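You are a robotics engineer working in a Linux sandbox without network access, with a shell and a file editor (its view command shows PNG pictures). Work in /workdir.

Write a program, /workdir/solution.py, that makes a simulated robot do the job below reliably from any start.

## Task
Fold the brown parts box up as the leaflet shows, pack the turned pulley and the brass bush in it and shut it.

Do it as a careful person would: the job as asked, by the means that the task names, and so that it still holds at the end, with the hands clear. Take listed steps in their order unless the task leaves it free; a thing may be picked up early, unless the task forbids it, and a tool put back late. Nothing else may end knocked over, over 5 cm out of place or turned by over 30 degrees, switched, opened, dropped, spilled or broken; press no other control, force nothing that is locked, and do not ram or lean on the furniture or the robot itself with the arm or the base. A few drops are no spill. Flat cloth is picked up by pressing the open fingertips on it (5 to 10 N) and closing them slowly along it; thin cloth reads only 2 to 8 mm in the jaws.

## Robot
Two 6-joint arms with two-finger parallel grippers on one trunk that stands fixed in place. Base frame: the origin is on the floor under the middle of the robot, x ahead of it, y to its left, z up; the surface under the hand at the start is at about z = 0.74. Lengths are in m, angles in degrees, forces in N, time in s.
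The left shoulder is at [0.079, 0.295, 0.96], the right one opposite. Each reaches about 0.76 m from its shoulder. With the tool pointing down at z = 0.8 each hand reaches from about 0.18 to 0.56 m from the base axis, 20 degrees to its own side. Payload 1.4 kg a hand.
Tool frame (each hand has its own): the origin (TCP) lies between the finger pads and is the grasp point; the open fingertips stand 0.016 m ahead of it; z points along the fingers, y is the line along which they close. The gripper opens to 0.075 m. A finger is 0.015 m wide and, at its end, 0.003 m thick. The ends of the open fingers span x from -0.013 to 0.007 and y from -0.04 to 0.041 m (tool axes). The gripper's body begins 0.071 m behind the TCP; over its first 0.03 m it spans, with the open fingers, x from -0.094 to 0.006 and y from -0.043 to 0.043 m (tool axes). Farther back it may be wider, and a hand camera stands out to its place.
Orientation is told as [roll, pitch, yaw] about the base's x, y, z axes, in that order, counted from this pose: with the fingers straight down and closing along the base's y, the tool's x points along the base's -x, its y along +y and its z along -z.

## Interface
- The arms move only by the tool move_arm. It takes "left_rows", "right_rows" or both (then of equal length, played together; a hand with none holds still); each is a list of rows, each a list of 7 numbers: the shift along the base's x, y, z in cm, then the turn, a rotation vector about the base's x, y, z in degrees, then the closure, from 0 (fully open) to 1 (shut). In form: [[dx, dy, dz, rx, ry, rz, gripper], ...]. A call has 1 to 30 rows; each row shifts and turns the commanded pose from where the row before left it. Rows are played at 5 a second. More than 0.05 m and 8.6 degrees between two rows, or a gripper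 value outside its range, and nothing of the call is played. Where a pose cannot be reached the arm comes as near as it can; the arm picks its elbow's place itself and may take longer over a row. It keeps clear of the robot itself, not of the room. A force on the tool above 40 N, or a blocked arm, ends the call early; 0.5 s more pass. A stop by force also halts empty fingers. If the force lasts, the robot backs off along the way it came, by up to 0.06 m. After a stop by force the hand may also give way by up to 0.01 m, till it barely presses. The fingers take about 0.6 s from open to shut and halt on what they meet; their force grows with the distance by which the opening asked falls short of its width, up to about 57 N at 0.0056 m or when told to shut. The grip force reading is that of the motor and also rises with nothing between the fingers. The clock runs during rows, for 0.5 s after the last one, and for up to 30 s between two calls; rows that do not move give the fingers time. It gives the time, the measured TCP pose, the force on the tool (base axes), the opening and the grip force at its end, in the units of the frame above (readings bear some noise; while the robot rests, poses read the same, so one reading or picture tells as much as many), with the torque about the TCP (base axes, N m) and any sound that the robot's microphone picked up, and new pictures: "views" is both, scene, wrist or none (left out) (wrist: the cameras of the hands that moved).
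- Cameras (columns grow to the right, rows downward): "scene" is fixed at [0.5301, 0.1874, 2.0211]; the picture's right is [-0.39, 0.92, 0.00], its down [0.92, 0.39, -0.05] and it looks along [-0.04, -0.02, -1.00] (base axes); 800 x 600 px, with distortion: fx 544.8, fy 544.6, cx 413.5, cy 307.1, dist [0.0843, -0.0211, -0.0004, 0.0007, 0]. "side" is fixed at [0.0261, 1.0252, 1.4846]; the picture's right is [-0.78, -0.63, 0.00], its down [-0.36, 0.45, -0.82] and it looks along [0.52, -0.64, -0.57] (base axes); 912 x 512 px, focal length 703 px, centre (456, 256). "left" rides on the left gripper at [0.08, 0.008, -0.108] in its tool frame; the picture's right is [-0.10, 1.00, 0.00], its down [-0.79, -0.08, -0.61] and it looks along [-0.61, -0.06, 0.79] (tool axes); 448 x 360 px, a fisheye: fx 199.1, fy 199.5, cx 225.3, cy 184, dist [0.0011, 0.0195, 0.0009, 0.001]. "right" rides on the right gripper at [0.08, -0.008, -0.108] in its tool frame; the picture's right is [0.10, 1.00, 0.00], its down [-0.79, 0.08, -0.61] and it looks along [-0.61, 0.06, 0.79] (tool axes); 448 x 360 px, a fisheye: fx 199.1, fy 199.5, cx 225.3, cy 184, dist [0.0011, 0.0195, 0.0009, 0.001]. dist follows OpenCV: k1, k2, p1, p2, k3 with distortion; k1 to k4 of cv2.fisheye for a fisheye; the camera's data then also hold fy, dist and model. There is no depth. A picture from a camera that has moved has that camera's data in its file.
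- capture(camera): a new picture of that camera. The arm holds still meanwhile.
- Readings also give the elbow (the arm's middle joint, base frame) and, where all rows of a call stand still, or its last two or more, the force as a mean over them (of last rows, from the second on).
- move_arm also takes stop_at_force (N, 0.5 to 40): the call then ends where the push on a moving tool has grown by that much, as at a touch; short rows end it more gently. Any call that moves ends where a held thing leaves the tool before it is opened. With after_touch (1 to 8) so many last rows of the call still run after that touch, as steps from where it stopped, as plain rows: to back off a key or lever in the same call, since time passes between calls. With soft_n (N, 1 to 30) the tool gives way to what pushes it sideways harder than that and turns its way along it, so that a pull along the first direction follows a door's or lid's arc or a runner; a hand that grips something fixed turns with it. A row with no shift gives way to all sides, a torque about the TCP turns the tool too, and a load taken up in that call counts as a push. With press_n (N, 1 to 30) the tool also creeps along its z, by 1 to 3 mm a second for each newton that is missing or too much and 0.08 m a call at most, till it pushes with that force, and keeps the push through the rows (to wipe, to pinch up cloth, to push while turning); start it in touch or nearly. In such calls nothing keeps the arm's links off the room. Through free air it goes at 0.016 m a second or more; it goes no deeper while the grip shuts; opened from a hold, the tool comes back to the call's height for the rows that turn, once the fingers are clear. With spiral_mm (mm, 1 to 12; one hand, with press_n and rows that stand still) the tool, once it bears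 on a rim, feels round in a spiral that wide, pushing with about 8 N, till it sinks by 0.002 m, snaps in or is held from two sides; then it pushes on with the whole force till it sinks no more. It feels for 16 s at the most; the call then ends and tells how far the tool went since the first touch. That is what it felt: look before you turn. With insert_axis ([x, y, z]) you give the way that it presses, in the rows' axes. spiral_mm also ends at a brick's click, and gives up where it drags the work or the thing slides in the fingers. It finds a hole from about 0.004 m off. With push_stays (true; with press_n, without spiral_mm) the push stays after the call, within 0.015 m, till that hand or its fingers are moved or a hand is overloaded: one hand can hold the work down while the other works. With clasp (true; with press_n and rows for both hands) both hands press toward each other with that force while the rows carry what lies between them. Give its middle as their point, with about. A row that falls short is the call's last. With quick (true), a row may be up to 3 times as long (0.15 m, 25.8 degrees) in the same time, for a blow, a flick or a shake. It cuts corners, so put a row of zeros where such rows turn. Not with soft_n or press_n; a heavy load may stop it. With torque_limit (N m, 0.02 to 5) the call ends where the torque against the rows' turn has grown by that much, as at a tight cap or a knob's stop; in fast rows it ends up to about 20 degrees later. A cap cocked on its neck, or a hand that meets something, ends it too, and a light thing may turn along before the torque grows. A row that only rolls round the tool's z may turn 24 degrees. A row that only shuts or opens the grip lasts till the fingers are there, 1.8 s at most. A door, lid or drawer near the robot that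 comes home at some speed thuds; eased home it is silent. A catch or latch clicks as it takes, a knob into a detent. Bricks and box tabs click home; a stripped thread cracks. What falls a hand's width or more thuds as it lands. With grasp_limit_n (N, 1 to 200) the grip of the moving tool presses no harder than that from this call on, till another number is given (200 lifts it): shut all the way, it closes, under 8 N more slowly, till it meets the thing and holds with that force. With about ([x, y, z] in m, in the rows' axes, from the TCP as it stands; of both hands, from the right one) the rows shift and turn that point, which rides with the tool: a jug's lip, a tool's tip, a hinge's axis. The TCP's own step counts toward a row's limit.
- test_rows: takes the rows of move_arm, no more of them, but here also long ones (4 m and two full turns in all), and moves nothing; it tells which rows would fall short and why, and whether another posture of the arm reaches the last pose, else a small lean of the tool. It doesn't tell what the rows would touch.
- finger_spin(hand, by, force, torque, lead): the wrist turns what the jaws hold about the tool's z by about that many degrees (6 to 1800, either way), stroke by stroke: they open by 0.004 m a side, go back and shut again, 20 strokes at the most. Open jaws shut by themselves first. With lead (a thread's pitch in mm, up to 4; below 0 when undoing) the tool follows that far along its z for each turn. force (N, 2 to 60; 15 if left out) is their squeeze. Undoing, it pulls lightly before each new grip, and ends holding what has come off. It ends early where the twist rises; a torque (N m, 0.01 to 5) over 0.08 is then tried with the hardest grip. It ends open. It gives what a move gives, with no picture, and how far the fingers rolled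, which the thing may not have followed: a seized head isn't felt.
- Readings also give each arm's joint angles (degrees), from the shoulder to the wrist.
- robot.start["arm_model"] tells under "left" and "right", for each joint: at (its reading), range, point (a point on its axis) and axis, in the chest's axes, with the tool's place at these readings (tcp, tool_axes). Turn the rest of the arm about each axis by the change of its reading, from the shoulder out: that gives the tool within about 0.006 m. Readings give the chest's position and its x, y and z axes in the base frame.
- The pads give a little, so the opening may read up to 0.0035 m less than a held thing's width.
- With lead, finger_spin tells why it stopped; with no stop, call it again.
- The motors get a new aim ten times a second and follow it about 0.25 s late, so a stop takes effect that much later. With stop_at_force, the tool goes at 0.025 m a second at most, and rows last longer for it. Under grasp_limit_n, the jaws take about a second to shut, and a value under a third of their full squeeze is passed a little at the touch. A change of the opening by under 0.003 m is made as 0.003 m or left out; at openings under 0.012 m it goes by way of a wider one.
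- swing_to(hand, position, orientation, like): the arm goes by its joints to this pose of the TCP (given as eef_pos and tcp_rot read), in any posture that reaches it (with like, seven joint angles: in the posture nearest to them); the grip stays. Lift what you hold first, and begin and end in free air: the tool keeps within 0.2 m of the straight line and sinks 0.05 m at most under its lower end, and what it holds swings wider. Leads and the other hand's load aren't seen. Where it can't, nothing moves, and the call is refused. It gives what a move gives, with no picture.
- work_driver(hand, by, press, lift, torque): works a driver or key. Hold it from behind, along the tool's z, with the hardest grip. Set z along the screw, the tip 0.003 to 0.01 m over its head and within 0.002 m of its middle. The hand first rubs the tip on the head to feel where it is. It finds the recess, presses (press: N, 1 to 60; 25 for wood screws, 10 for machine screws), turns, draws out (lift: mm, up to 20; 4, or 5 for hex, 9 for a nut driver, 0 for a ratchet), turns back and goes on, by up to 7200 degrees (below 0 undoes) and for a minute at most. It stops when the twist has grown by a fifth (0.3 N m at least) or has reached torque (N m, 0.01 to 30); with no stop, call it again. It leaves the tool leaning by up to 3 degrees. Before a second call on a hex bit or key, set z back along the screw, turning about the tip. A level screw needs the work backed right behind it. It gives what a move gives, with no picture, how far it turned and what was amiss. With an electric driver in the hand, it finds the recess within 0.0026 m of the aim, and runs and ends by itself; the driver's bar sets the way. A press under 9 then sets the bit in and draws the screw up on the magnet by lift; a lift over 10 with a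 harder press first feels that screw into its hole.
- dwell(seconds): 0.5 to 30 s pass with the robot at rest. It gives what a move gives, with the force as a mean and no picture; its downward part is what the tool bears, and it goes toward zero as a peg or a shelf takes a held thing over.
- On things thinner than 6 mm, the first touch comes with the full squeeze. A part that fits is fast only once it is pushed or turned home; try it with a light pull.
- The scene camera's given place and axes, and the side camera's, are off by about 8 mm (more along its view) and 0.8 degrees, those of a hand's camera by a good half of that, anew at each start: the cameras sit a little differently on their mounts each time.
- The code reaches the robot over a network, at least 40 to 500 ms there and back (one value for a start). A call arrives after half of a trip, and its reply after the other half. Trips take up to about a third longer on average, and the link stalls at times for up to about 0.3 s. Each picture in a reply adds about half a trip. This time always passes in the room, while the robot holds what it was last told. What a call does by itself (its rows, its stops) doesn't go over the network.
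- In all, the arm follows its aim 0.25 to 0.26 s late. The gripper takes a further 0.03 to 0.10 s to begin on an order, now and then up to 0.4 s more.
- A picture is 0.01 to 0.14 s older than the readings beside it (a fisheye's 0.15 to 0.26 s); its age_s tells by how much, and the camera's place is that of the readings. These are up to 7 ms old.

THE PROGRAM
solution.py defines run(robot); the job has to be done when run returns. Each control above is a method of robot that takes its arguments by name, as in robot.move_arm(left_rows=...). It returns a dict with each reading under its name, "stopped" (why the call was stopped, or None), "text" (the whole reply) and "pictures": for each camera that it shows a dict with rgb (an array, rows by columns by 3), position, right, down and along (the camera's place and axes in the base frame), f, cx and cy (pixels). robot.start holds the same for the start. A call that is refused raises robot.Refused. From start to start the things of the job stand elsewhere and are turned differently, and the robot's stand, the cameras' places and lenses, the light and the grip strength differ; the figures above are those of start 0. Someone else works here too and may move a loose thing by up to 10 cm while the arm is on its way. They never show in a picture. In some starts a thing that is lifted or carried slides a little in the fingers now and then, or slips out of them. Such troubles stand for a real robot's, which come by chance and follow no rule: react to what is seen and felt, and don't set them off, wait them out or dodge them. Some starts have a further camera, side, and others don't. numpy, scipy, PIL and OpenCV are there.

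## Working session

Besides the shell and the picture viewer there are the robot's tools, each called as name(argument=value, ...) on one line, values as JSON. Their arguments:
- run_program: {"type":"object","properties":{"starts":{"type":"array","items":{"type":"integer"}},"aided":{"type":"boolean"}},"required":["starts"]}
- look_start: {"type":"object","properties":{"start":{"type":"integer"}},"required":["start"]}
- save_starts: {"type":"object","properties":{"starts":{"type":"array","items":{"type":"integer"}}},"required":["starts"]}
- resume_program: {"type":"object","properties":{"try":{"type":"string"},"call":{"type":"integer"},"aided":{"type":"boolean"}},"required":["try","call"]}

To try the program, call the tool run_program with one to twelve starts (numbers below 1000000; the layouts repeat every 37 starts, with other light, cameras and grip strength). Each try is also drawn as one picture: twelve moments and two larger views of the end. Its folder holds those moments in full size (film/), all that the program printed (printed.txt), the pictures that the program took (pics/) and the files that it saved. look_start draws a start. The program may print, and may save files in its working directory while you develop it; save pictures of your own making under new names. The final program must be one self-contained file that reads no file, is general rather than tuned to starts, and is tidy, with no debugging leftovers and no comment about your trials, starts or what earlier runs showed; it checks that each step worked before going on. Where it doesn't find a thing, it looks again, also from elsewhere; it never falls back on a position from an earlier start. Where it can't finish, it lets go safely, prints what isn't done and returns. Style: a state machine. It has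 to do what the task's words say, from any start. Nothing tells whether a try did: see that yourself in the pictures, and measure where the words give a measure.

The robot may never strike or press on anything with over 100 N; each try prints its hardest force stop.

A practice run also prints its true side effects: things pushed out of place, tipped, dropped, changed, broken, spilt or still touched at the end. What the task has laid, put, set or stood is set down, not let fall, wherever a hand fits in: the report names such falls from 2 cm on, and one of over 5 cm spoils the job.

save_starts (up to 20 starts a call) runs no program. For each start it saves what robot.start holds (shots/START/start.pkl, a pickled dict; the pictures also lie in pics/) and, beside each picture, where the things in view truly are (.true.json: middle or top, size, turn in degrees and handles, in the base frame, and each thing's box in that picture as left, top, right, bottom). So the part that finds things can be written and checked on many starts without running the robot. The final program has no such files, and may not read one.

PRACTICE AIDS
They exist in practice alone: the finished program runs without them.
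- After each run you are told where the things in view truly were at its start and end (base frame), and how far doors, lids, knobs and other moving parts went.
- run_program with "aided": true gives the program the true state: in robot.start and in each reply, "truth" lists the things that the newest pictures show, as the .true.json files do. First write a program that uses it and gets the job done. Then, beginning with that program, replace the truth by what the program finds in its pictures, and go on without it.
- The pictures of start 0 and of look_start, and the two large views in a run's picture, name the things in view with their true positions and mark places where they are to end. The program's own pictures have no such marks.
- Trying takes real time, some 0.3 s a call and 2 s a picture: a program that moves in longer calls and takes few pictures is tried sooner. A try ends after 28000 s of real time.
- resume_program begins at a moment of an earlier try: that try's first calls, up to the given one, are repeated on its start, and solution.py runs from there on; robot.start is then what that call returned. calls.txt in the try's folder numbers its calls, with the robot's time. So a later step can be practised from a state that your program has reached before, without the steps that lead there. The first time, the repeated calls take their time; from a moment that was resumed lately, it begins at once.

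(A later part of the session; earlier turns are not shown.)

```bash
cd /workdir; cat src/g_plan.py
```

```text
# ---------------------------------------------------------------- where to work

Station = namedtuple('Station', 'usual moments angles swing', defaults=((0,),))
STANDING = {'left side': 90, 'right side': 90}
WALLED = {name: 90 for name in NAMES if name.endswith(('side', 'ear'))}
ROLLED = {'front wall': 90, 'wall top': 82, 'inner wall': 98}


def stations():
    """For each stage: the box's usual place, the hands' most awkward poses there, how the box is folded, and the
    turns through which it arrives."""
    def both(worker, holder, poses):
        return [{worker: pose, other(worker): holder} for pose in poses]

    def folding(folds):
        return [moment for hand, fold in folds.items() for moment in both(hand, fold.holder, fold.key_poses())]

    def turning(sx, sy):
        grips = ((1, -20, 0), (1, 25, 0), (1, 148, 0), (1, 88, 50)) if sy > 0 else (
            (1, -20, 0), (1, 0, 0), (1, 70, 0), (1, 40, 50), (-1, 35, 0), (-1, 140, 0), (-1, 84, 50))
        poses = [ear_pinch(sx, sy, angle, sx * flip, lift=lift) for flip, angle, lift in grips]
        return Station(vec(385, 0, -90), both(SIDE_NAME[sx], ear_holder(sx, sy), poses), STANDING)

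    front = (both('right', INNER_WALL.holder, [INNER_WALL.beyond(15, 0), FRONT_START, *FRONT_WALL.key_poses()[1:]])
             + both('right', ROLL_HOLDER, [ROLL[0], ROLL[7], astride(9, 0)])
             + [{'left': shifted(ROLL_HOLDER, -35, 0, 0)}])
    lid = (folding({'left': FLAP}) + both('left', TOP_HOLDER, [
        flap_pinch(0, 50, 30, 25), flap_pinch(50, 50, 0), shifted(lid_push(10, 0), 0, 55, 0), lid_push(88, 40)])
           + both('right', BACKSTOP, [Tuck(55, 116).both(), Tuck(90, 90).rear_only(0, 40, NO_FORCE)])
           + [{'right': pose} for pose in (OFF_THE_TOP, BEFORE_TUCK)]
           + [{'right': part_in_box(part, part.slot)} for part in PARTS])
    return {'sides': Station(vec(385, 0, -90), folding(SIDES), {}),
            **{ear_name(*ear): turning(*ear) for ear in EARS},
            'front': Station(vec(360, -60, 0), front, WALLED, (-60, -40, -20, 0)),
            'wings': Station(vec(285, 0, -90), folding(WINGS), WALLED | ROLLED),
            'lid': Station(vec(355, -65, 0), lid, WALLED | ROLLED, (-60, -40, -20, 0))}


STATIONS = stations()


def compose(places, offsets):
    """Places after moves that are given in the box frame."""
    return places + dot(about_z(places[..., 2]), offsets[..., None, :])


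def from_column(points):
    """How far points are from the column that carries the trunk."""
    return np.maximum(points[..., 0] - 90, abs(points[..., 1]) - 130)


def push_choices():
    """Pushes of one fingertip on the flat blank's edge: the fingertip's way, and the blank's moves along it."""
    def covered(out, along):
        return on_blank(BLANK, RIM + out * RIM_OUT + along * cross(Z, RIM_OUT)) >= 0

    free = covered(-4, 11) & covered(-4, -11) & (norm(RIM_OUT) > 0)
    for out, along in product((6, 16, 30), (-12, 0, 12)):
        free &= ~covered(out, along)
    ways, moves, gyration = [], [], 135
    for point, out in zip(RIM[free][::3] * (1, 1, 0), RIM_OUT[free][::3]):
        for slant, length in product((-12, 0, 12), (35, 70, 120, 170)):
            direction, lever = about_z(slant) @ -out, point - BLANK_MIDDLE
            rate = cross(lever, direction)[2] / gyration ** 2 + 1e-6
            pivot = BLANK_MIDDLE + cross(Z, direction) / rate
            turns = np.degrees(np.linspace(0, length, 5) * np.sign(rate) / norm(point - pivot))
            moves.append(pivot - about_z(turns) @ pivot + turns[:, None] * Z)
            ways.append([point + 20 * out, *placed(moves[-1], [point + out])[:, 0]])
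    return np.array(ways), np.array(moves), RIM[free][::5]


class Planner:
    """Chooses places for the box and the parts, and ways to get them there."""

    OFFSETS = grid(span(140, 20), span(180, 20), span(50, 10))
    WAYS, MOVES, EDGE = push_choices()
    STANCES = [(hand, tilt, spin) for tilt in (0, 18, 35, -22) for spin in (0, 65, -65) for hand in HANDS]

    def __init__(self, rig, room):
        self.rig, self.room = rig, room
        self.shunned = {name: [] for name in STATIONS}
        self.places = {name: self.best_place(name) for name in STATIONS}
        self.stances = np.zeros(room.SHAPE, int)
        for bit, (hand, tilt, spin) in enumerate(self.STANCES):
            self.stances |= (self.reach(hand, room.cells, tilt, spin) > 12).reshape(room.SHAPE) << bit

    def best_place(self, name):
        places = STATIONS[name].usual + self.OFFSETS
        return places[np.argmin(self.shortfall(name, places) + .04 * distance(self.OFFSETS, 0))]

    def shun(self, name, place):
        """Gives up a place at which a hand has lacked room."""
        self.shunned[name].append(place)
        self.places[name] = self.best_place(name)

    def reach(self, hand, points, tilt, spin=0):
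        """The margin of a hand that faces away from its shoulder with its tip at these points."""
        R = about_z(azimuth(self.rig.arms[hand], points)) @ rotation(-Y * tilt) @ pointing(spin)
        return self.rig.margin(hand, points - R @ TIP, R)[0]

    def margin(self, hand, pose, places):
        R = about_z(places[:, 2]) @ pose.turn
        return self.rig.margin(hand, placed(places, [pose.at])[:, 0] - R @ pose.point, R)

    def shortfall(self, name, places):
        """By how many mm a stage's work lacks room at each of these places."""
        station, reach, apart = STATIONS[name], np.inf, np.inf
        for moment in station.moments:
            margins, balls = zip(*(self.margin(hand, pose, places) for hand, pose in moment.items()))
            reach = np.minimum(reach, np.min(margins, 0))
            apart = np.minimum(apart, gap_between(*balls)) if len(balls) == 2 else apart
        touched = [pose.at for moment in station.moments for pose in moment.values() if pose.at[2] < 8]
        footing = self.room.on_table(placed(places, touched + [vec(-30, 30), vec(30, 30)])).min(1)
        card = placed(places, np.vstack(placed(grid([0], [0], station.swing), card_points(station.angles, 40))))
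        trunk = np.where(card[..., 2] > 15, card[..., 0] - TRUNK_FRONT, from_column(card)).min(1)
        lacks = (12 - reach, 22 - apart, 25 - footing, 20 - self.room.from_leaflet(card).min(1), 15 - trunk,
                 *(45 - distance(places, place) for place in self.shunned[name]))
        return sum(np.maximum(lack, 0) for lack in lacks)

    def suits(self, name, place, lenience=0):
        here, there = self.shortfall(name, np.array([place, self.places[name]]))
        return here < there + 8 + 2 * lenience and distance(place, self.places[name]) < 35 + 6 * lenience

    def stances_for(self, ways):
        """The stances, as bits, that can push along these ways. Fingers that point along their way would dig in."""
        bits = np.bitwise_and.reduce(self.room.lookup(self.stances, ways), -1)
        course = ways[..., -1, :] - ways[..., 0, :]
        outward_share = {hand: cos(atan2(course[..., 1], course[..., 0]) - azimuth(arm, ways.mean(-2)))
                         for hand, arm in self.rig.arms.items()}
        for bit, (hand, tilt, _) in enumerate(self.STANCES):
            bits &= ~((tilt * outward_share[hand] > 10) << bit)
        return bits

    def push(self, place, goal, parts, futile):
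        """The first of a row of pushes that takes the flat blank to a goal: stance, fingertip's way, next place."""
        def leeway(places):
            edge = placed(places, self.EDGE)
            room = [self.room.from_leaflet(edge) - 25, from_column(edge) - 10, *(norm(edge - at) - 50 for at in parts)]
            return np.minimum(np.min(room, (0, -1)), self.room.on_table(placed(places, [BLANK_MIDDLE]))[..., 0] - 90)

        beam, firsts, best = place[None], None, (np.inf, None)
        least = min(0, leeway(place) - 3)
        for depth in range(7):
            tips = placed(beam, self.WAYS.reshape(-1, 3)).reshape(len(beam), *self.WAYS.shape)
            stances = self.stances_for(tips)
            good = (stances > 0) & (self.room.on_table(tips).min(-1) > 15)
            for at in parts:
                good &= norm(tips - at).min(-1) > 55
            for at in futile:
                good &= norm(tips[..., 0, :] - at) > 25
            origin, choice = np.nonzero(good)
            places = compose(beam[origin, None], self.MOVES[choice][:, [2, 4]])
            cost = distance(places[:, 1], goal) + np.where(leeway(places).min(1) < least, np.inf, 0)
            order = np.argsort(cost)[:np.isfinite(cost).sum()]
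            if not len(order):
                break
            keep = order[np.sort(np.unique(np.rint(places[order, 1] / (30, 30, 10)), True, axis=0)[1])[:25]]
            if firsts is None:
                openers = [(stances[0, k], tips[0, k], after) for k, after in zip(choice, places[:, 1])]
            beam, firsts = places[keep, 1], keep if firsts is None else firsts[origin[keep]]
            best = min(best, (cost[keep[0]] + 20 * depth, firsts[0]), key=lambda entry: entry[0])
            if cost[keep[0]] < 20:
                break
        if best[1] is None:
            raise Setback('there is no way to push the blank')
        bits, way, after = openers[best[1]]
        return self.STANCES[int(bits & -bits).bit_length() - 1], way, after

    def carry(self, place, goal):
        """The grip on a side wall that takes the box farthest toward a goal, and the places on the way."""
        places = way_between(place, goal, int(distance(place, goal) / 12) + 2)
        best = None
        for hand, sx, flip in product(HANDS, (-1, 1), (1, -1)):
            margin = np.minimum(*(self.margin(hand, wall_pinch(sx, flip, lift=lift), places)[0] for lift in (0, 40)))
            count = np.cumprod(margin > 3).sum()
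            if count > 1 and (best is None or (count, margin[:count].min()) > best[0]):
                best = (count, margin[:count].min()), (hand, sx, flip, places[:count])
        if best is None:
            raise Setback('no hand reaches a side of the box')
        return best[1]

    def work_area(self, place):
        """Points that the card or a fingertip will pass."""
        points = []
        for name, station in STATIONS.items():
            points += [*placed(way_between(place, self.places[name], 10), card_points(station.angles)),
                       placed(self.places[name], [pose.at for moment in station.moments for pose in moment.values()])]
            place = self.places[name]
        return cKDTree(np.vstack(points) * (1, 1, 0))

    def spot(self, area, origin, tilt, others):
        """A place on the table where a part is out of the way."""
        cells = self.room.cells
        cells = cells[(self.room.on_table(cells) > 40) & (cells[:, 0] > 210) & (cells[:, 1] < 50)]
        good = (self.reach('right', cells, tilt) > 12) & (self.reach('right', cells, PACKING_TILT) > 25)
        for at in others:
            good &= norm(cells - at) > 75
        cells = cells[good]
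        if not len(cells):
            raise Setback('there is no room for the parts')
        return cells[np.argmax(np.minimum(area.query(cells)[0], 100) + np.minimum(self.room.on_table(cells), 70) / 2
                               - .04 * norm(cells - origin))]
```

```bash
cd /workdir; cat src/h_hands.py
```

```text
# ---------------------------------------------------------------- looking and handling

class Hands:
    """What the robot can do at the box and with the parts."""

    def __init__(self, robot):
        self.room = Room()
        self.rig = Rig(robot, self.room)
        self.arms = self.rig.arms
        self.box = Tracker(self.arms)
        self.planner = self.station = None
        self.parts, self.packed, self.near_misses, self.futile = {}, {}, Counter(), []

    def go(self, hand, *poses, **options):
        self.rig.move(hand, [in_world(self.box.place, pose) for pose in poses], **options)

    def in_box(self, at):
        return (at - vec(*self.box.place[:2])) @ about_z(self.box.place[2])

    def reaches(self, hand, pose):
        return self.rig.margin_of(hand, in_world(self.box.place, pose)) > -4

    def tip(self, hand, point=TIP):
        return self.in_box(self.arms[hand].measured(point).at)

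    def view(self, hand):
        return View(self.rig.picture(hand), self.arms[hand], View.AHEAD[self.room.on_table(View.AHEAD) > 10])

    def fly(self, hand, pose, rest=0):
        self.mind_the_box()
        self.rig.fly(hand, pose, rest)

    def park(self, *hands):
        self.mind_the_box()
        for hand in hands:
            self.rig.park(hand)

    def mind_the_box(self):
        if self.box.place is not None:
            self.rig.clutter = np.vstack([self.box.points(), *(at + 20 * Z for at in self.parts.values())])

    def viewpoint(self, hand, at, tilts=(0, 15, 30), spin=0, lean=0):
        """The pose nearest to a world point that the hand can take."""
        arm = self.arms[hand]
        for near in sorted(at + grid(span(160, 32), span(224, 32), [0]), key=lambda near: norm(near - at)):
            for tilt in tilts:
                pose = outward(arm, near, tilt, spin, lean, 0)
                if self.rig.margin_of(hand, pose) > 15 and self.rig.apart(hand, pose) > 30:
                    return pose
        raise NoWay(f'the {hand} hand has no room to look')

    def look(self, hand, guesses=({},), at=vec(0, 30, 150)):
        """Finds the box from above a point of it, else from other places, else anywhere on the table."""
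        views = []
        for shift in (0, 0, 0), (-60, 0, 50), (0, 0, 110):
            target = placed(self.box.place, [at])[0] + shift
            target = np.maximum(target, (0, -np.inf, self.box.points()[:, 2].max() + 50))
            self.fly(hand, self.viewpoint(hand, target), 3)
            views.append(self.view(hand))
            if self.box.locate(views[-1], guesses):
                return
        last = self.box.place
        for self.box.place in self.box.search(views + [View(self.rig.picture('scene'))]):
            if any(self.box.locate(view, guesses) for view in views):
                return
        self.box.place = last
        raise Setback('the box does not show as expected')

    def above(self, hand, pose, height):
        """A world pose raised by a height, or by less where the arm's reach ends."""
        heights = np.linspace(height, .6 * height, 5)
        return raised(pose, max(heights, key=lambda z: min(self.rig.margin_of(hand, raised(pose, z)), 3)))

    def approach(self, hand, pose, height=100, guesses=({},)):
        """Goes above a pose at the box and makes sure that the box is still in its place, unless it is being held."""
        before = self.box.place
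        pose = self.above(hand, in_world(before, pose), height)
        self.fly(hand, pose, 3)
        if not self.box.locate(self.view(hand), guesses) and self.tip(other(hand))[2] > WALL_TOP + 10:
            self.look(hand)
            self.fly(hand, pose)
        if distance(self.box.place, before) > 25:
            raise Setback('the box has been moved')

    def hold(self, hand, pose, force=-18 * Z, height=100, guesses=({},)):
        self.approach(hand, pose, height, guesses)
        aim = self.come_down(hand, in_world(self.box.place, pose._replace(force=force)), 12)
        self.rig.move(hand, [raised(aim, 0, step=5), aim], rest=1)
        if norm((self.tip(hand) - pose.at) * (.5, .5, 1)) > 14:
            raise Setback(f'the {hand} hand has no hold on the box')

    def come_down(self, hand, pose, height):
        """Stops above a world pose, and gives the pose to aim at in order to arrive there."""
        above = raised(pose, height, step=12)
        self.rig.move(hand, [above], rest=1)
        return shifted(pose, *np.clip(above.at - self.arms[hand].measured(pose.point).at, -5, 5) * (1, 1, 0))

    def withdraw(self, hand, length=70):
        """Takes the force off and draws the fingers back the way they point, or up if there is no room for that."""
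        pose = self.arms[hand].aimed()
        ends = (pose._replace(at=pose.at + length * way, step=15) for way in (-pose.turn[:, 2], Z))
        self.rig.move(hand, [pose, max(ends, key=lambda end: min(self.rig.margin_of(hand, end), -8))])

    def let_go(self, hand):
        self.withdraw(hand)
        self.park(hand)

    # -------- moving the box

    def push_blank(self, goal):
        before = self.box.place
        (hand, tilt, spin), way, after = self.planner.push(before, goal, list(self.parts.values()), self.futile)
        poses = [outward(self.arms[hand], at, tilt, spin, opening=0)._replace(force=-2.5 * Z, step=10) for at in way]
        self.park(other(hand))
        self.fly(hand, self.above(hand, poses[0], 100), 3)
        if self.box.locate(self.view(hand), calibrate=True) and distance(self.box.place, before) > 12:
            return
        self.futile.append(way[0])
        self.rig.move(hand, [raised(poses[0], 12, step=20), raised(poses[0], 0, step=5), *poses], rest=1)
        course = (way[-1] - way[-2]) / norm(way[-1] - way[-2])
        lag = np.clip((way[-1] - self.arms[hand].measured().at) @ course, 0, 25)
        if self.rig.margin_of(hand, farther := shifted(poses[-1], *lag * course)) > 5 < lag:
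            self.rig.move(hand, [farther], rest=1)
        back = shifted(poses[-1], *-8 * course)
        self.rig.move(hand, [raised(back, 0), self.above(hand, back, 50)])
        self.box.place, self.box.anchor = after, None
        self.look(hand)
        if distance(self.box.place, before) > .4 * distance(after, before):
            self.futile.clear()

    def carry_box(self, goal):
        hand, sx, flip, places = self.planner.carry(self.box.place, goal)
        self.park(other(hand))
        self.approach(hand, wall_pinch(sx, flip, 40), 80)
        self.go(hand, wall_pinch(sx, flip, 40))
        self.pinch_card(hand, wall_pinch(sx, flip))
        self.rig.move(hand, [in_world(place, wall_pinch(sx, flip, lift=1)) for place in places[1:]], rest=2)
        self.box.place = places[-1]
        self.go(hand, wall_pinch(sx, flip, 25))
        self.rig.move(hand, [self.above(hand, in_world(self.box.place, wall_pinch(sx, flip, 25)), 60)])
        self.look(hand)

    def pinch_card(self, hand, pose):
        self.go(hand, pose, rest=3)
        if not 1 < self.arms[hand].opening < 4.5:
            raise Setback(f'the {hand} hand has missed the card')

    def bring_to(self, station):
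        """Pushes the flat blank, or carries the box by a side, to where both hands can do a stage's work."""
        self.station = None
        for _ in range(14):
            if self.planner.suits(station, self.box.place, self.near_misses[station]):
                self.station = station
                return
            self.near_misses[station] += distance(self.box.place, self.planner.places[station]) < 70
            walled = all(self.box.angles[fold.name] > 70 for fold in SIDES.values())
            (self.carry_box if walled else self.push_blank)(self.planner.places[station])
        raise Setback('the box does not get to its place')

    # -------- folding

    def poke(self, hand, fold, top, push, grow=0):
        """Lifts a flat panel by its cut edge till the crease keeps it a little off the table."""
        self.go(hand, fold.beyond(11, 12, step=20), fold.beyond(7, 0), fold.beyond(7, 0, force=-3 * Z),
                fold.beyond(0, 0, force=-3 * Z - 2 * fold.out), fold.beyond(0, 0, force=-4 * Z - push * fold.out))
        lead = reached = 0
        for goal in top / 2, top * .8, *[top] * 5:
            poses = [fold.poke(angle, np.interp(angle, [33, 48], [push, 7]), min(1.5, angle / 15) + lead, grow)
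                     for angle in sweep(reached, goal, 4)[1:]]
            self.go(hand, *poses, rest=1)
            at = self.tip(hand, poses[-1].point)
            radius, angle = fold.polar(at)
            if radius < fold.length - 15:
                self.go(hand, fold.pose(at + 2 * Z, fold.POKE_LEAN), fold.beyond(25, at[2] + 2, step=12))
                return False
            if angle > top - 2:
                break
            lead, reached = lead + .08 * (goal - angle), goal
        self.rig.wait(4)
        self.go(hand, fold.poke(top, 3, 0, grow), fold.poke(.75 * top, 2, 0, grow), fold.poke(.5 * top, 1, 0, grow),
                fold.beyond(25, .7 * fold.length * sin(top), step=12))
        return angle > top - 10

    def fold_over(self, hand, fold):
        """Folds a panel from where it is far enough over to spring back to its place, and looks at the result."""
        start = self.box.angles[fold.name]
        self.park(hand)
        self.hold(other(hand), fold.holder, fold.holding)
        loose, self.box.angles = self.box.angles, {**self.box.angles, 'back wall': 0, 'lid': 0}
        if start < 25:
            self.approach(hand, fold.beyond(10, 0))
            any(self.poke(hand, fold, 33, fold.thrust + more) for more in (0, 2, 4))
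            self.go(hand, fold.beyond(9, 7, fold.lean, step=10), fold.beyond(7, 0, fold.lean, -3 * Z), rest=1)
            start, error = 9, Z * np.clip(self.tip(hand, fold.push(0).point)[2] - .3, -3, 3)
            entry = [fold.beyond(6, 1, fold.lean), fold.push(start, load=0)]
        else:
            entry, error = [fold.push(start, load=0, gap=15)], 0
            self.approach(hand, entry[0], 60)
        angles = np.r_[np.arange(start, 40, 6), np.arange(max(start, 40), fold.end, 8), fold.end]
        poses = entry + [fold.push(angle, start) for angle in angles]
        self.go(hand, *(pose._replace(at=pose.at + error) for pose in poses), rest=1)
        self.rig.wait(8)
        self.go(hand, *(fold.push(angle, load=0) for angle in np.linspace(fold.end, .6 * fold.end - 14, 6)))
        self.box.angles = {**loose, fold.name: springs_back_to(fold.end)}
        self.withdraw(hand)
        self.withdraw(other(hand))
        watcher = other(hand) if fold.end > 120 else hand
        self.park(other(watcher))
        self.look(watcher, between({fold.name: (0, 112)}), fold.hinge - 70 * fold.out + 150 * Z)
        return self.box.angles[fold.name]

    def turn_ear(self, sx, sy):
        """Turns an ear past its place, with a new pinch where the wrist's range ends, and looks at the result."""
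        hand, name, holder = SIDE_NAME[sx], ear_name(sx, sy), ear_holder(sx, sy)
        guesses = between({name: (-40, 104)}, 8)
        self.park(hand)
        self.hold(other(hand), holder, -8 * Z, guesses=guesses)
        while (start := self.box.angles[name]) < EAR_IN:
            angles = sweep(start, 148 if sy > 0 else 140, 4)
            counts = {flip: np.cumprod([self.reaches(hand, ear_pinch(sx, sy, angle, flip)) for angle in angles]).sum()
                      for flip in (1, -1)}
            flip = max(counts, key=counts.get)
            end = angles[max(counts[flip] - 1, 0)]
            rest = springs_back_to(end)
            if rest < start + 5:
                raise Setback(f'the {hand} hand cannot turn the {name}')
            self.approach(hand, ear_pinch(sx, sy, start, flip, 45), 75)
            self.go(hand, ear_pinch(sx, sy, start, flip, 45))
            self.go(other(hand), holder._replace(force=-18 * Z))
            self.pinch_card(hand, ear_pinch(sx, sy, start, flip))
            self.go(hand, *(ear_pinch(sx, sy, angle, flip) for angle in sweep(start, end, 7)), rest=1)
            self.rig.wait(8)
            self.box.angles[name] = rest
            self.go(hand, *(ear_pinch(sx, sy, angle, flip) for angle in sweep(end, rest, 7)),
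                    ear_pinch(sx, sy, rest, flip, side=92))
            self.go(hand, ear_pinch(sx, sy, rest, flip, 25, side=90))
            self.go(other(hand), holder)
            self.go(hand, ear_pinch(sx, sy, rest, flip, 25, 50, side=90))
        self.withdraw(other(hand))
        self.park(hand)
        self.approach(other(hand), holder, guesses=guesses)
        return self.box.angles[name]

    # -------- the parts

    def spot_part(self, view, part, middle, reach):
        """The part's place if it shows clearly in this view."""
        def allowed(points):
            return (self.room.on_table(points) > 5) & (self.room.from_leaflet(points) > 30)

        at, clarity = find_part(view, part, middle, reach, allowed)
        return at if clarity > .37 else None

    def find(self, part):
        """Looks for a part where it was last seen, then over the table's right half and the box."""
        spots = [self.parts[part.name]] if part.name in self.parts else []
        self.park('left')
        for at in spots + [vec(350, -250), vec(520, -200), vec(400, 0), vec(280, -100)]:
            self.fly('right', self.viewpoint('right', at + Z * max(150, self.box.points()[:, 2].max() + 40)), 3)
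            found = self.spot_part(self.view('right'), part, at, 170)
            if found is not None:
                self.parts[part.name] = found
                return found
        self.parts.pop(part.name, None)
        raise Setback(f'the {part.name} is nowhere to be seen')

    def inside(self, at):
        return bool(np.all(abs(self.in_box(at)[:2]) < (75, 45)))

    def grip_in_box(self, part):
        """The pose, if there is one, in which the fingers fit between a part, the walls and the other part."""
        at, opening = self.in_box(self.parts[part.name]), part.flange + 10
        for heading, room in (0, 54 - abs(at[1] - 2)), (90, 88 - abs(at[0])):
            pose = part_in_box(part, at, heading=heading)._replace(opening=opening)
            tips = at + np.outer((-.5, .5), pose.turn[:, 1] * opening)
            if room > opening / 2 + 17 and all(norm(tips - taken).min() > 36 for taken in self.packed.values()):
                return in_world(self.box.place, pose)
        return None

    def grip_for(self, part, tilts):
        """The first tilt with which the open fingers reach a part, and the pose that is clearest of other things."""
        at = self.parts[part.name]
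        heading = azimuth(self.arms['right'], at)
        if self.inside(at) and (pose := self.grip_in_box(part)):
            return PACKING_TILT, pose
        others = np.vstack([self.box.points(), *(place for name, place in self.parts.items() if name != part.name)])
        for tilt in tilts:
            turns = [pointing(heading + spin, tilt=tilt) for spin in (0, 25, -25, 50, -50, 80, -80)]
            poses = [Pose(at + vec(*5 * turn[:2, 2], part.grip), turn, FULL_OPENING, step=8) for turn in turns]
            poses = [pose for pose in poses if min(self.rig.margin_of('right', raised(pose, z)) for z in (0, 60)) > 5]
            if poses:
                return tilt, max(poses, key=lambda pose: min(45, *(
                    norm(others - pose.at - y * pose.turn[:, 1]).min() for y in (-42, 42))))
        raise Setback(f'the {part.name} is out of reach')

    def pick(self, part, tilts):
        self.find(part)
        for _ in range(4):
            tilt, pose = self.grip_for(part, tilts)
            self.fly('right', raised(pose, 60), 3)
            found = self.spot_part(self.view('right'), part, pose.at, 130)
            if found is not None and norm(found - self.parts[part.name]) < 9:
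                break
            self.find(part)
        else:
            raise Setback(f'the {part.name} does not stay in its place')
        pose = self.come_down('right', pose, 20)
        self.rig.move('right', [pose], rest=1)
        self.rig.move('right', [pose._replace(opening=0)], rest=4, grasp_limit_n=20)
        self.rig.move('right', [pose._replace(opening=0)], rest=1, grasp_limit_n=200)
        if abs(self.arms['right'].opening - part.width) > 5 and abs(self.arms['right'].opening - part.flange) > 3:
            raise Setback(f'the fingers have missed the {part.name}')
        self.rig.carrying = True
        del self.parts[part.name]
        return tilt, pose._replace(opening=0)

    def set_down(self, part, start, end, height):
        """Carries the held part from one world pose to another at a height, and lets it go there."""
        arm = self.arms['right']
        self.rig.move('right', [raised(start, height, step=15)])
        self.rig.move('right', [raised(end, height + start.at[2] - end.at[2], step=25)], rest=1)
        if arm.opening < part.width - 8:
            raise Setback(f'the {part.name} has slipped out of the fingers')
        end = self.come_down('right', end, 15)
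        self.rig.move('right', [end._replace(force=-1.5 * Z, step=4)], rest=1)
        self.rig.carrying = False
        opening = arm.opening + 12
        self.rig.move('right', [end._replace(opening=opening)], rest=2)
        self.rig.move('right', [raised(end, height, opening=opening, step=15)])
        self.parts[part.name] = end.at * (1, 1, 0)

    def put_aside(self, part, area):
        tilt, start = self.pick(part, (PACKING_TILT, 5, 25, -10, 35, -20, -28, 42, 48))
        spot = self.planner.spot(area, start.at, tilt, self.parts.values())
        self.set_down(part, start, outward(self.arms['right'], spot + part.grip * Z, tilt, opening=0), 30)
```

```bash
cd /workdir; cat src/j_job.py
```

```text
# ---------------------------------------------------------------- the job

class Job(Hands):
    """A state machine: each state does one step, checks it and names the next state. After a setback the hands
    back off and the state begins again from what is seen."""

    TRIES = 6
    AFTER_SETBACK = dict.fromkeys(('shut', 'press', 'reopen'), 'check_lid')
    GOALS = {'survey': 'the box is not folded, the parts are not packed and the box is not shut',
             'pack': 'the parts are not both packed and the box is not shut',
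             'check_lid': 'the box is not shut'}
    # Postures over the blank: x, y, z, tilt, spin and lean.
    CALIBRATION = ((0, 0, 130, 0, 0, 0), (-40, 40, 90, -15, 50, 15), (-40, -40, 70, 20, 70, -15),
                   (30, 0, 60, 25, -20, 25), (0, 50, 60, -10, -70, -25), (-60, -40, 60, 15, -50, 0),
                   (0, 0, 60, 30, 0, -25))

    def __init__(self, robot):
        super().__init__(robot)
        self.views = [View(robot.start['pictures'][hand], self.arms[hand]) for hand in HANDS]
        self.tries, self.undone = Counter(), self.GOALS['survey']

    def run(self, state='survey'):
        while state != 'done':
            self.undone = self.GOALS.get(state, self.undone)
            self.tries[state] += 1
            if self.tries[state] > self.TRIES:
                print(f'Stopped at the step "{state}": {self.undone}.')
                return
            try:
                state = self.enter(state)
            except (Setback, self.rig.robot.Refused) as setback:
                print(f'{state}: {setback}')
                self.back_off()
                if isinstance(setback, NoWay) and self.station and self.tries[state] > 1:
                    self.planner.shun(self.station, self.box.place)
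                state = self.AFTER_SETBACK.get(state, state)
        print('The box is folded, packed and shut.')

    def enter(self, state):
        return getattr(self, state)()

    def back_off(self):
        """Lets go of everything and takes the hands out of the way."""
        for hand, arm in self.arms.items():
            if self.rig.carrying and hand == 'right' and arm.opening > 20:
                with suppress(Setback):
                    pose = arm.measured()
                    self.rig.move(hand, [raised(pose, 4 - pose.at[2], opening=0, step=5)], stop_at_force=8)
        self.rig.carrying = False
        for hand, arm in self.arms.items():
            with suppress(Setback):
                pose = arm.measured()
                opening = pose.opening + 14 if arm.aim.opening < pose.opening - .8 else pose.opening
                self.rig.move(hand, [pose._replace(opening=min(opening, FULL_OPENING))], rest=3, grasp_limit_n=200)
        low = [hand for hand, arm in self.arms.items() if arm.aimed().at[2] < 160]
        for step, waiting in (self.withdraw, low), (self.rig.resync, list(HANDS)), (self.park, list(HANDS)):
            for hand in HANDS * 2:
                if hand in waiting:
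                    with suppress(Setback):
                        step(hand)
                        waiting.remove(hand)

    # -------- getting ready

    def survey(self):
        """Looks at the table from high up and finds the flat blank."""
        def lookout(arm, heading, radius):
            return outward(arm, vec(*arm.root[:2], 290) + about_z(heading)[:, 0] * radius, 16, opening=0)

        for hand, arm in self.arms.items():
            self.rig.move(hand, [lookout(arm, azimuth(arm, arm.aimed().at), 260)])
        for heading, radius in (20, 200), (-35, 220):
            for side, (hand, arm) in zip((1, -1), self.arms.items()):
                self.rig.fly(hand, lookout(arm, side * heading, radius), 3)
                self.views.append(self.view(hand))
        for self.box.place in self.box.search(self.views + [View(self.rig.picture('scene'))]):
            if sum(self.box.locate(view.refresh(), calibrate=True) for view in self.views[::-1]) >= 2:
                self.room.draw([view.refresh() for view in self.views], self.box.place)
                return 'calibrate'
        self.box.place = None
        raise Setback('the flat blank is nowhere to be seen')

    def study_blank(self, rounds):
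        """Looks at the flat blank in many postures, from which the arms' errors follow."""
        for hand in HANDS:
            side = 1 if hand == 'left' else -1
            self.park(other(hand))
            for x, y, z, tilt, spin, lean in rounds:
                at = vec(*self.box.place[:2]) + (x, side * (y + 30), z)
                with suppress(NoWay):
                    self.fly(hand, self.viewpoint(hand, at, (tilt, tilt + 12), side * spin, side * lean), 3)
                    self.views.append(self.view(hand))
                    self.box.locate(self.views[-1], calibrate=True)
            if self.box.lessons[hand] < 3:
                raise Setback(f'the {hand} camera does not see the blank well')

    def calibrate(self):
        self.study_blank(self.CALIBRATION[:4])
        self.room.draw([view.refresh() for view in self.views], self.box.place)
        self.planner = Planner(self.rig, self.room)
        return 'clear'

    def clear(self):
        """Finds the parts and sets them down where the folding won't sweep them away."""
        views = [view for view in self.views[::-1] if view.arm.hand == 'right']
        for part in PARTS:
            seen = (self.spot_part(view, part, vec(400, -120), 280) for view in views)
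            if part.name not in self.parts and (at := next((at for at in seen if at is not None), None)) is not None:
                self.parts[part.name] = at
        area = self.planner.work_area(self.box.place)
        for part in PARTS:
            at = self.parts[part.name] if part.name in self.parts else self.find(part)
            if area.query(at)[0] < 60 or self.planner.reach('right', at, PACKING_TILT) < 10:
                self.put_aside(part, area)
        return 'place'

    def place(self):
        self.park('right')
        self.look('left')
        self.bring_to('sides')
        self.study_blank(self.CALIBRATION[1:])
        return 'sides'

    # -------- the leaflet's steps

    def sides(self):
        for hand, fold in SIDES.items():
            if self.box.angles[fold.name] < 81:
                self.bring_to('sides')
                if self.fold_over(hand, fold) < 81:
                    raise Setback(f'the {fold.name} does not stand')
                self.box.angles.update({f'{hand} {end} ear': -20 for end in END_NAME.values()})
        return 'ears'

    def ears(self):
        for ear in EARS:
            name = ear_name(*ear)
            if self.box.angles[name] < EAR_IN:
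                self.bring_to(name)
                if self.turn_ear(*ear) < EAR_IN - 15:
                    raise Setback(f'the {name} has sprung back')
        self.park(*HANDS)
        return 'front_wall'

    def front_angles(self):
        """The angles of the front wall, and of the inner wall against it."""
        wall, top, inner = (self.box.angles[name] for name in ROLLED)
        return wall, top + inner

    def look_at_front(self):
        guesses = [dict(zip(ROLLED, (wall, min(bend, 45), max(bend - 45, 0))))
                   for wall in range(0, 90, 10) for bend in range(0, 130, 15)]
        self.look('right', guesses + [ROLLED], vec(-70, -110, 150))
        return self.front_angles()

    def front_wall(self):
        """Lifts the front wall and the inner wall off the table, so that the jaws get round them."""
        self.bring_to('front')
        self.park('right')
        self.hold('left', INNER_WALL.holder, INNER_WALL.holding)
        if self.front_angles()[1] < 25:
            self.approach('right', INNER_WALL.beyond(10, 0))
            self.poke('right', INNER_WALL, INNER_WALL.end, INNER_WALL.thrust, 4)
            self.box.angles['wall top'] = 41
            if self.look_at_front()[1] < 25:
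                raise Setback('the inner wall is still flat')
        wall = self.front_angles()[0]
        if wall < 35:
            fold = FRONT_WALL
            self.fly('right', self.above('right', in_world(self.box.place, FRONT_START), 88))
            self.go('right', FRONT_START, rest=1)
            if wall < 10:
                self.go('right', *CURL, rest=1)
                self.rig.wait(5)
            self.go('right', fold.beyond(25, 15, fold.lean, step=10), fold.beyond(15, 2, fold.lean), rest=1)
            self.go('right', fold.beyond(0, 2, fold.lean),
                    *(fold.push(angle, 14) for angle in np.linspace(14, fold.end, 10)), rest=1)
            self.rig.wait(8)
            self.go('right', fold.push(70, 14, 0), fold.push(55, 14, 0), fold.push(45, 14, 0, 15),
                    fold.beyond(30, 45, fold.lean))
            self.box.angles['front wall'] = springs_back_to(86)
            if self.look_at_front()[0] < 35:
                raise Setback('the front wall does not stay up')
        self.withdraw('left')
        return 'roll'

    def roll(self):
        """Rolls the inner wall over the ears and presses its tabs into their slots."""
        self.bring_to('front')
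        self.hold('left', ROLL_HOLDER)
        if self.box.angles['front wall'] < 80:
            entry = roll(35, 20, 30, 55, load=0)
            self.fly('right', in_world(self.box.place, shifted(entry, 0, -20, 70)))
            self.go('right', entry._replace(step=15), rest=1)
            for pose in ROLL:
                self.go('right', pose)
            self.go('right', astride(28, 28, 3), astride(20, 33, 2), astride(9, 36), rest=1)
            self.box.angles.update(ROLLED)
        else:
            self.approach('right', astride(9, 36), 80)
        seated = any(self.seat_tabs() for _ in range(3))
        self.go('right', astride(90, 24)._replace(step=15))
        self.let_go('left')
        if self.look_at_front()[0] < 80 or not seated:
            raise Setback('the tabs have not clicked home')
        self.box.angles.update(ROLLED)
        return 'wings'

    def seat_tabs(self):
        """A hard pinch drags the tabs to their slots; a light one lets the rear pad take the inner wall down."""
        self.rig.heard = ''
        for opening in 30, 26, 22, 18, 14, 8, 0:
            self.go('right', astride(9, opening), rest=3)
        self.press_down((8, 18))
        self.go('right', astride(22, 24), rest=1)
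        self.go('right', astride(22, 0), rest=5, grasp_limit_n=10)
        self.press_down((5, 10, 14, 18, 22) if self.arms['right'].opening < 12 else ())
        return 'click' in self.rig.heard

    def press_down(self, forces):
        """Pushes the pinched wall down till both tabs click, and opens the jaws."""
        for force in forces:
            if self.rig.heard.count('click') < 2 and self.tip('right')[2] > 6:
                self.go('right', astride(self.tip('right')[2] - 2, 0, force=-force * Z), rest=2)
        height = self.tip('right')[2]
        self.go('right', astride(height, 0), rest=1)
        self.go('right', astride(height, 24), rest=2, grasp_limit_n=200)

    def wings(self):
        """The lid's wings and flap are creased while the lid still lies on the table, which backs them."""
        for hand, fold in WINGS.items():
            if self.box.angles[fold.name] < 86:
                self.bring_to('wings')
                if self.fold_over(hand, fold) < 86:
                    raise Setback(f'the {fold.name} does not stand')
        return 'flap'

    def flap(self):
        self.bring_to('lid')
        if self.fold_over('left', FLAP) < 40:
            raise Setback('the flap does not stand')
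        return 'back_wall'

    def look_at_lid(self):
        """The angles of the back wall and the lid."""
        guesses = [{**guess, 'flap': flap} for guess in between({'back wall': (0, 96), 'lid': (0, 96)}, 8)
                   for flap in (28, 52, 88)]
        self.look('left', guesses, vec(-120, 80, 200))
        return self.box.angles['back wall'], self.box.angles['lid']

    def hold_wall_top(self):
        """Holds the box down by its front wall, which leaves the lid room to come over."""
        self.park('left')
        for shift in 0, -4:
            self.hold('right', shifted(TOP_HOLDER, 0, shift, 0), vec(0, 6, -22), 60)
            if self.tip('right')[1] < TOP_HOLDER.at[1] + shift + 5:
                return
            self.withdraw('right')
        raise Setback('the right hand slips off the front wall')

    def lift_lid(self):
        """Lifts the lid and the back wall by the flap, till they stay high enough to be pushed from behind."""
        wall, lid, flap = (self.box.angles[name] for name in ('back wall', 'lid', 'flap'))
        self.approach('left', flap_pinch(wall, flap, 30, 50, lid), 50)
        self.go('left', flap_pinch(wall, flap, 30, 50, lid), flap_pinch(wall, flap, 30, 0, lid))
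        self.pinch_card('left', flap_pinch(wall, flap, 0, 0, lid))
        lifts = [flap_pinch(max(angle, wall + lid / 2), flap, 0) for angle in (10, 20, 26, 35, 43, 50, 55, 60)]
        lifts = [pose for pose in lifts if self.reaches('left', pose)]
        self.go('left', *lifts, rest=1)
        self.rig.wait(6)
        self.go('left', *lifts[:1:-1])
        self.go('left', flap_pinch(26, flap, 30))
        self.go('left', flap_pinch(26, flap, 30, 50))
        self.box.angles.update({'back wall': 18, 'lid': 0})

    def raise_back_wall(self):
        """Pushes the lid from behind till the back wall stands."""
        if self.box.angles['back wall'] < 25:
            self.lift_lid()
        wall, lid = self.box.angles['back wall'], max(0, self.box.angles['lid'])
        entry = lid_push(wall - 8, lid, gap=5)
        self.fly('left', in_world(self.box.place, shifted(entry, 0, 60, max(0, 80 - entry.at[2]))))
        self.go('left', shifted(entry, 0, 55, 0), entry, rest=1)
        self.go('left', *(lid_push(angle, lid, .7) for angle in sweep(wall, WALL_UP, 10)), rest=1)
        return lid

    def back_wall(self):
        if self.tries['back_wall'] > 1:
            self.look_at_lid()
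        self.bring_to('lid')
        self.hold_wall_top()
        lid = self.raise_back_wall()
        self.rig.wait(6)
        self.go('left', *(lid_push(angle, lid) for angle in (80, 70, 60, 50)), lid_push(45, lid, gap=25))
        self.box.angles['back wall'] = 42
        self.withdraw('left')
        self.let_go('right')
        if self.look_at_lid()[0] < 30:
            raise Setback('the back wall does not stay up')
        return 'pack'

    def pack(self):
        """Sets the parts down in the box. One that has slipped into it is taken up again if the fingers fit."""
        self.box.foreign = .2
        for part in PARTS:
            if part.name not in self.packed:
                self.bring_to('lid')
                self.park('left')
                self.look('right')
                at = self.find(part)
                if not self.inside(at) and self.planner.reach('right', at, PACKING_TILT) < 5:
                    self.put_aside(part, cKDTree(self.box.points() * (1, 1, 0)))
                if not self.inside(at) or self.grip_in_box(part):
                    tilt, start = self.pick(part, (PACKING_TILT, 5, 22))
                    slot = -part.slot if any(taken @ part.slot > 0 for taken in self.packed.values()) else part.slot
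                    self.set_down(part, start, in_world(self.box.place, part_in_box(part, slot, tilt)), 80)
                    if not self.inside(self.find(part)):
                        raise Setback(f'the {part.name} is not in the box')
                self.packed[part.name] = self.in_box(self.parts.pop(part.name))
        return 'check_lid'

    def check_lid(self):
        """Sees how far the lid is shut and names what is left to do."""
        self.park('right')
        wall, lid = self.look_at_lid()
        if wall + lid < 170:
            return 'press' if wall + lid > 140 else 'reopen' if lid > 20 else 'shut'
        self.park('left')
        return 'done'

    def shut(self):
        """The left hand brings the lid over and then backs the box; the right one tucks the flap in."""
        self.bring_to('lid')
        self.hold_wall_top()
        lid = self.raise_back_wall()
        self.box.angles.update({'back wall': 60, 'lid': 45})
        if self.tries['shut'] > 1:  # a lid that has been creased before gives way, unless it is pushed near its hinge
            self.go('left', *(lid_push(WALL_UP, lid, 1.5, lower=lower) for lower in (0, 80)), rest=1)
            self.rig.wait(8)
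            self.go('left', *(lid_push(WALL_UP, angle, 1.5, lower=lower) for angle, lower in ((20, 78), (28, 40))))
            lid = 34
        self.go('left', *(lid_push(WALL_UP, angle, 1.5) for angle in np.linspace(lid, 46, 6)), rest=1)
        self.go('left', lid_push(WALL_UP, 38, .5), rest=1)
        if self.tip('left')[2] > lid_push(WALL_UP, 38).at[2] + 5:
            raise Setback('the wings have caught on the ears')
        self.go('right', TOP_HOLDER, shifted(TOP_HOLDER, 0, -4, 5), OFF_THE_TOP)
        self.go('left', *(lid_push(90, angle, 1.5) for angle in (48, 55, 60)), rest=3)
        self.box.angles.update({'back wall': 88, 'lid': 58})
        before = self.box.place
        self.box.locate(self.view('right'), between({'lid': (48, 68), 'flap': (24, 64)}))
        if distance(self.box.place, before) > 25:
            raise Setback('the box has slid away')
        flap = self.box.angles['flap']
        self.go('right', BEFORE_TUCK, Tuck(55, flap).front_only(38, 58, 20),
                Tuck(55, flap).front_only(38, 58), Tuck(55, max(68, flap + 8)).front_only(38, 58), rest=1)
        self.go('left', lid_push(90, 60, gap=20), lid_push(90, 60)._replace(at=vec(0, 100, 125)),
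                BACKSTOP._replace(at=vec(0, 100, 70)), BACKSTOP._replace(at=vec(0, 85, 14), step=20))
        stop = self.come_down('left', in_world(self.box.place, BACKSTOP), 9)
        self.rig.move('left', [raised(stop, 7), stop._replace(step=4), stop._replace(force=-15 * Z)], rest=1)
        self.tuck()
        self.go('left', BACKSTOP._replace(at=vec(0, 88, 2)), BACKSTOP._replace(at=vec(0, 135, 50)))
        self.rig.wait(8)
        self.withdraw('right')
        self.box.angles.update({'back wall': 89, 'lid': 91, 'flap': 88})
        return 'check_lid'

    def tuck(self):
        """Bends the flap under, lowers the lid till the flap is behind the front wall, and pushes it home."""
        correction = np.zeros(3)
        bending = [Tuck(lid, flap).front_only(lean, opening) for lid, flap, lean, opening in (
            (54, 72, 36, 58), (53, 80, 32, 54), (52, 90, 28, 50), (52, 100, 25, 46), (53, 110, 24, 42))]
        lowering = [[Tuck(*angles).both() for angles in stage]
                    for stage in ([(55, 116)], [(59, 116), (63, 116)], [(66, 115), (70, 112)])]
        entering = [[Tuck(72, 108).both()]]
        entering += [[Tuck(lid, 90).rear_only(lean, opening, vec(0, *force))] for lid, lean, opening, force in (
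            (73, 28, 41, (2, -2)), (75, 22, 43, (1, -3)), (77, 16, 46, (0, -3)), (79, 10, 48, (0, -3)))]
        for number, stage in enumerate([bending, *lowering, *entering]):
            self.go('right', *(pose._replace(at=pose.at + correction) for pose in stage), rest=1)
            lag = stage[-1].at - self.tip('right')
            if number <= len(lowering):
                correction += np.clip(lag * (0, .5, .5), -3, 3)
        if lag[2] < -6:
            raise Setback('the flap has not gone in')
        self.go('right', *(Tuck(lid, 90).rear_only(lean, opening, -force * Z) for lid, lean, opening, force in (
            (84, 4, 43, 3), (90, 0, 42, 4), (90, 0, 42, 7))), rest=2)

    def press(self):
        """Presses down a lid whose flap is in."""
        self.park('left')
        self.hold('right', ON_THE_LID, -7 * Z)
        self.rig.wait(8)
        self.withdraw('right')
        return 'check_lid'

    def reopen(self):
        """A lid that has been down is too slack for tucking. Laid flat again, it gets its spring back."""
        self.bring_to('lid')
        self.park('left')
        self.approach('right', LAYING_BACK[0], 60)
        self.go('right', *LAYING_BACK, rest=1)
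        self.rig.wait(10)
        self.box.angles.update({'back wall': 7, 'lid': 7})
        self.let_go('right')
        if sum(self.look_at_lid()) > 35:
            raise Setback('the lid does not lie flat')
        self.fold_over('left', FLAP)
        return 'check_lid'


def run(robot):
    Job(robot).run()
```

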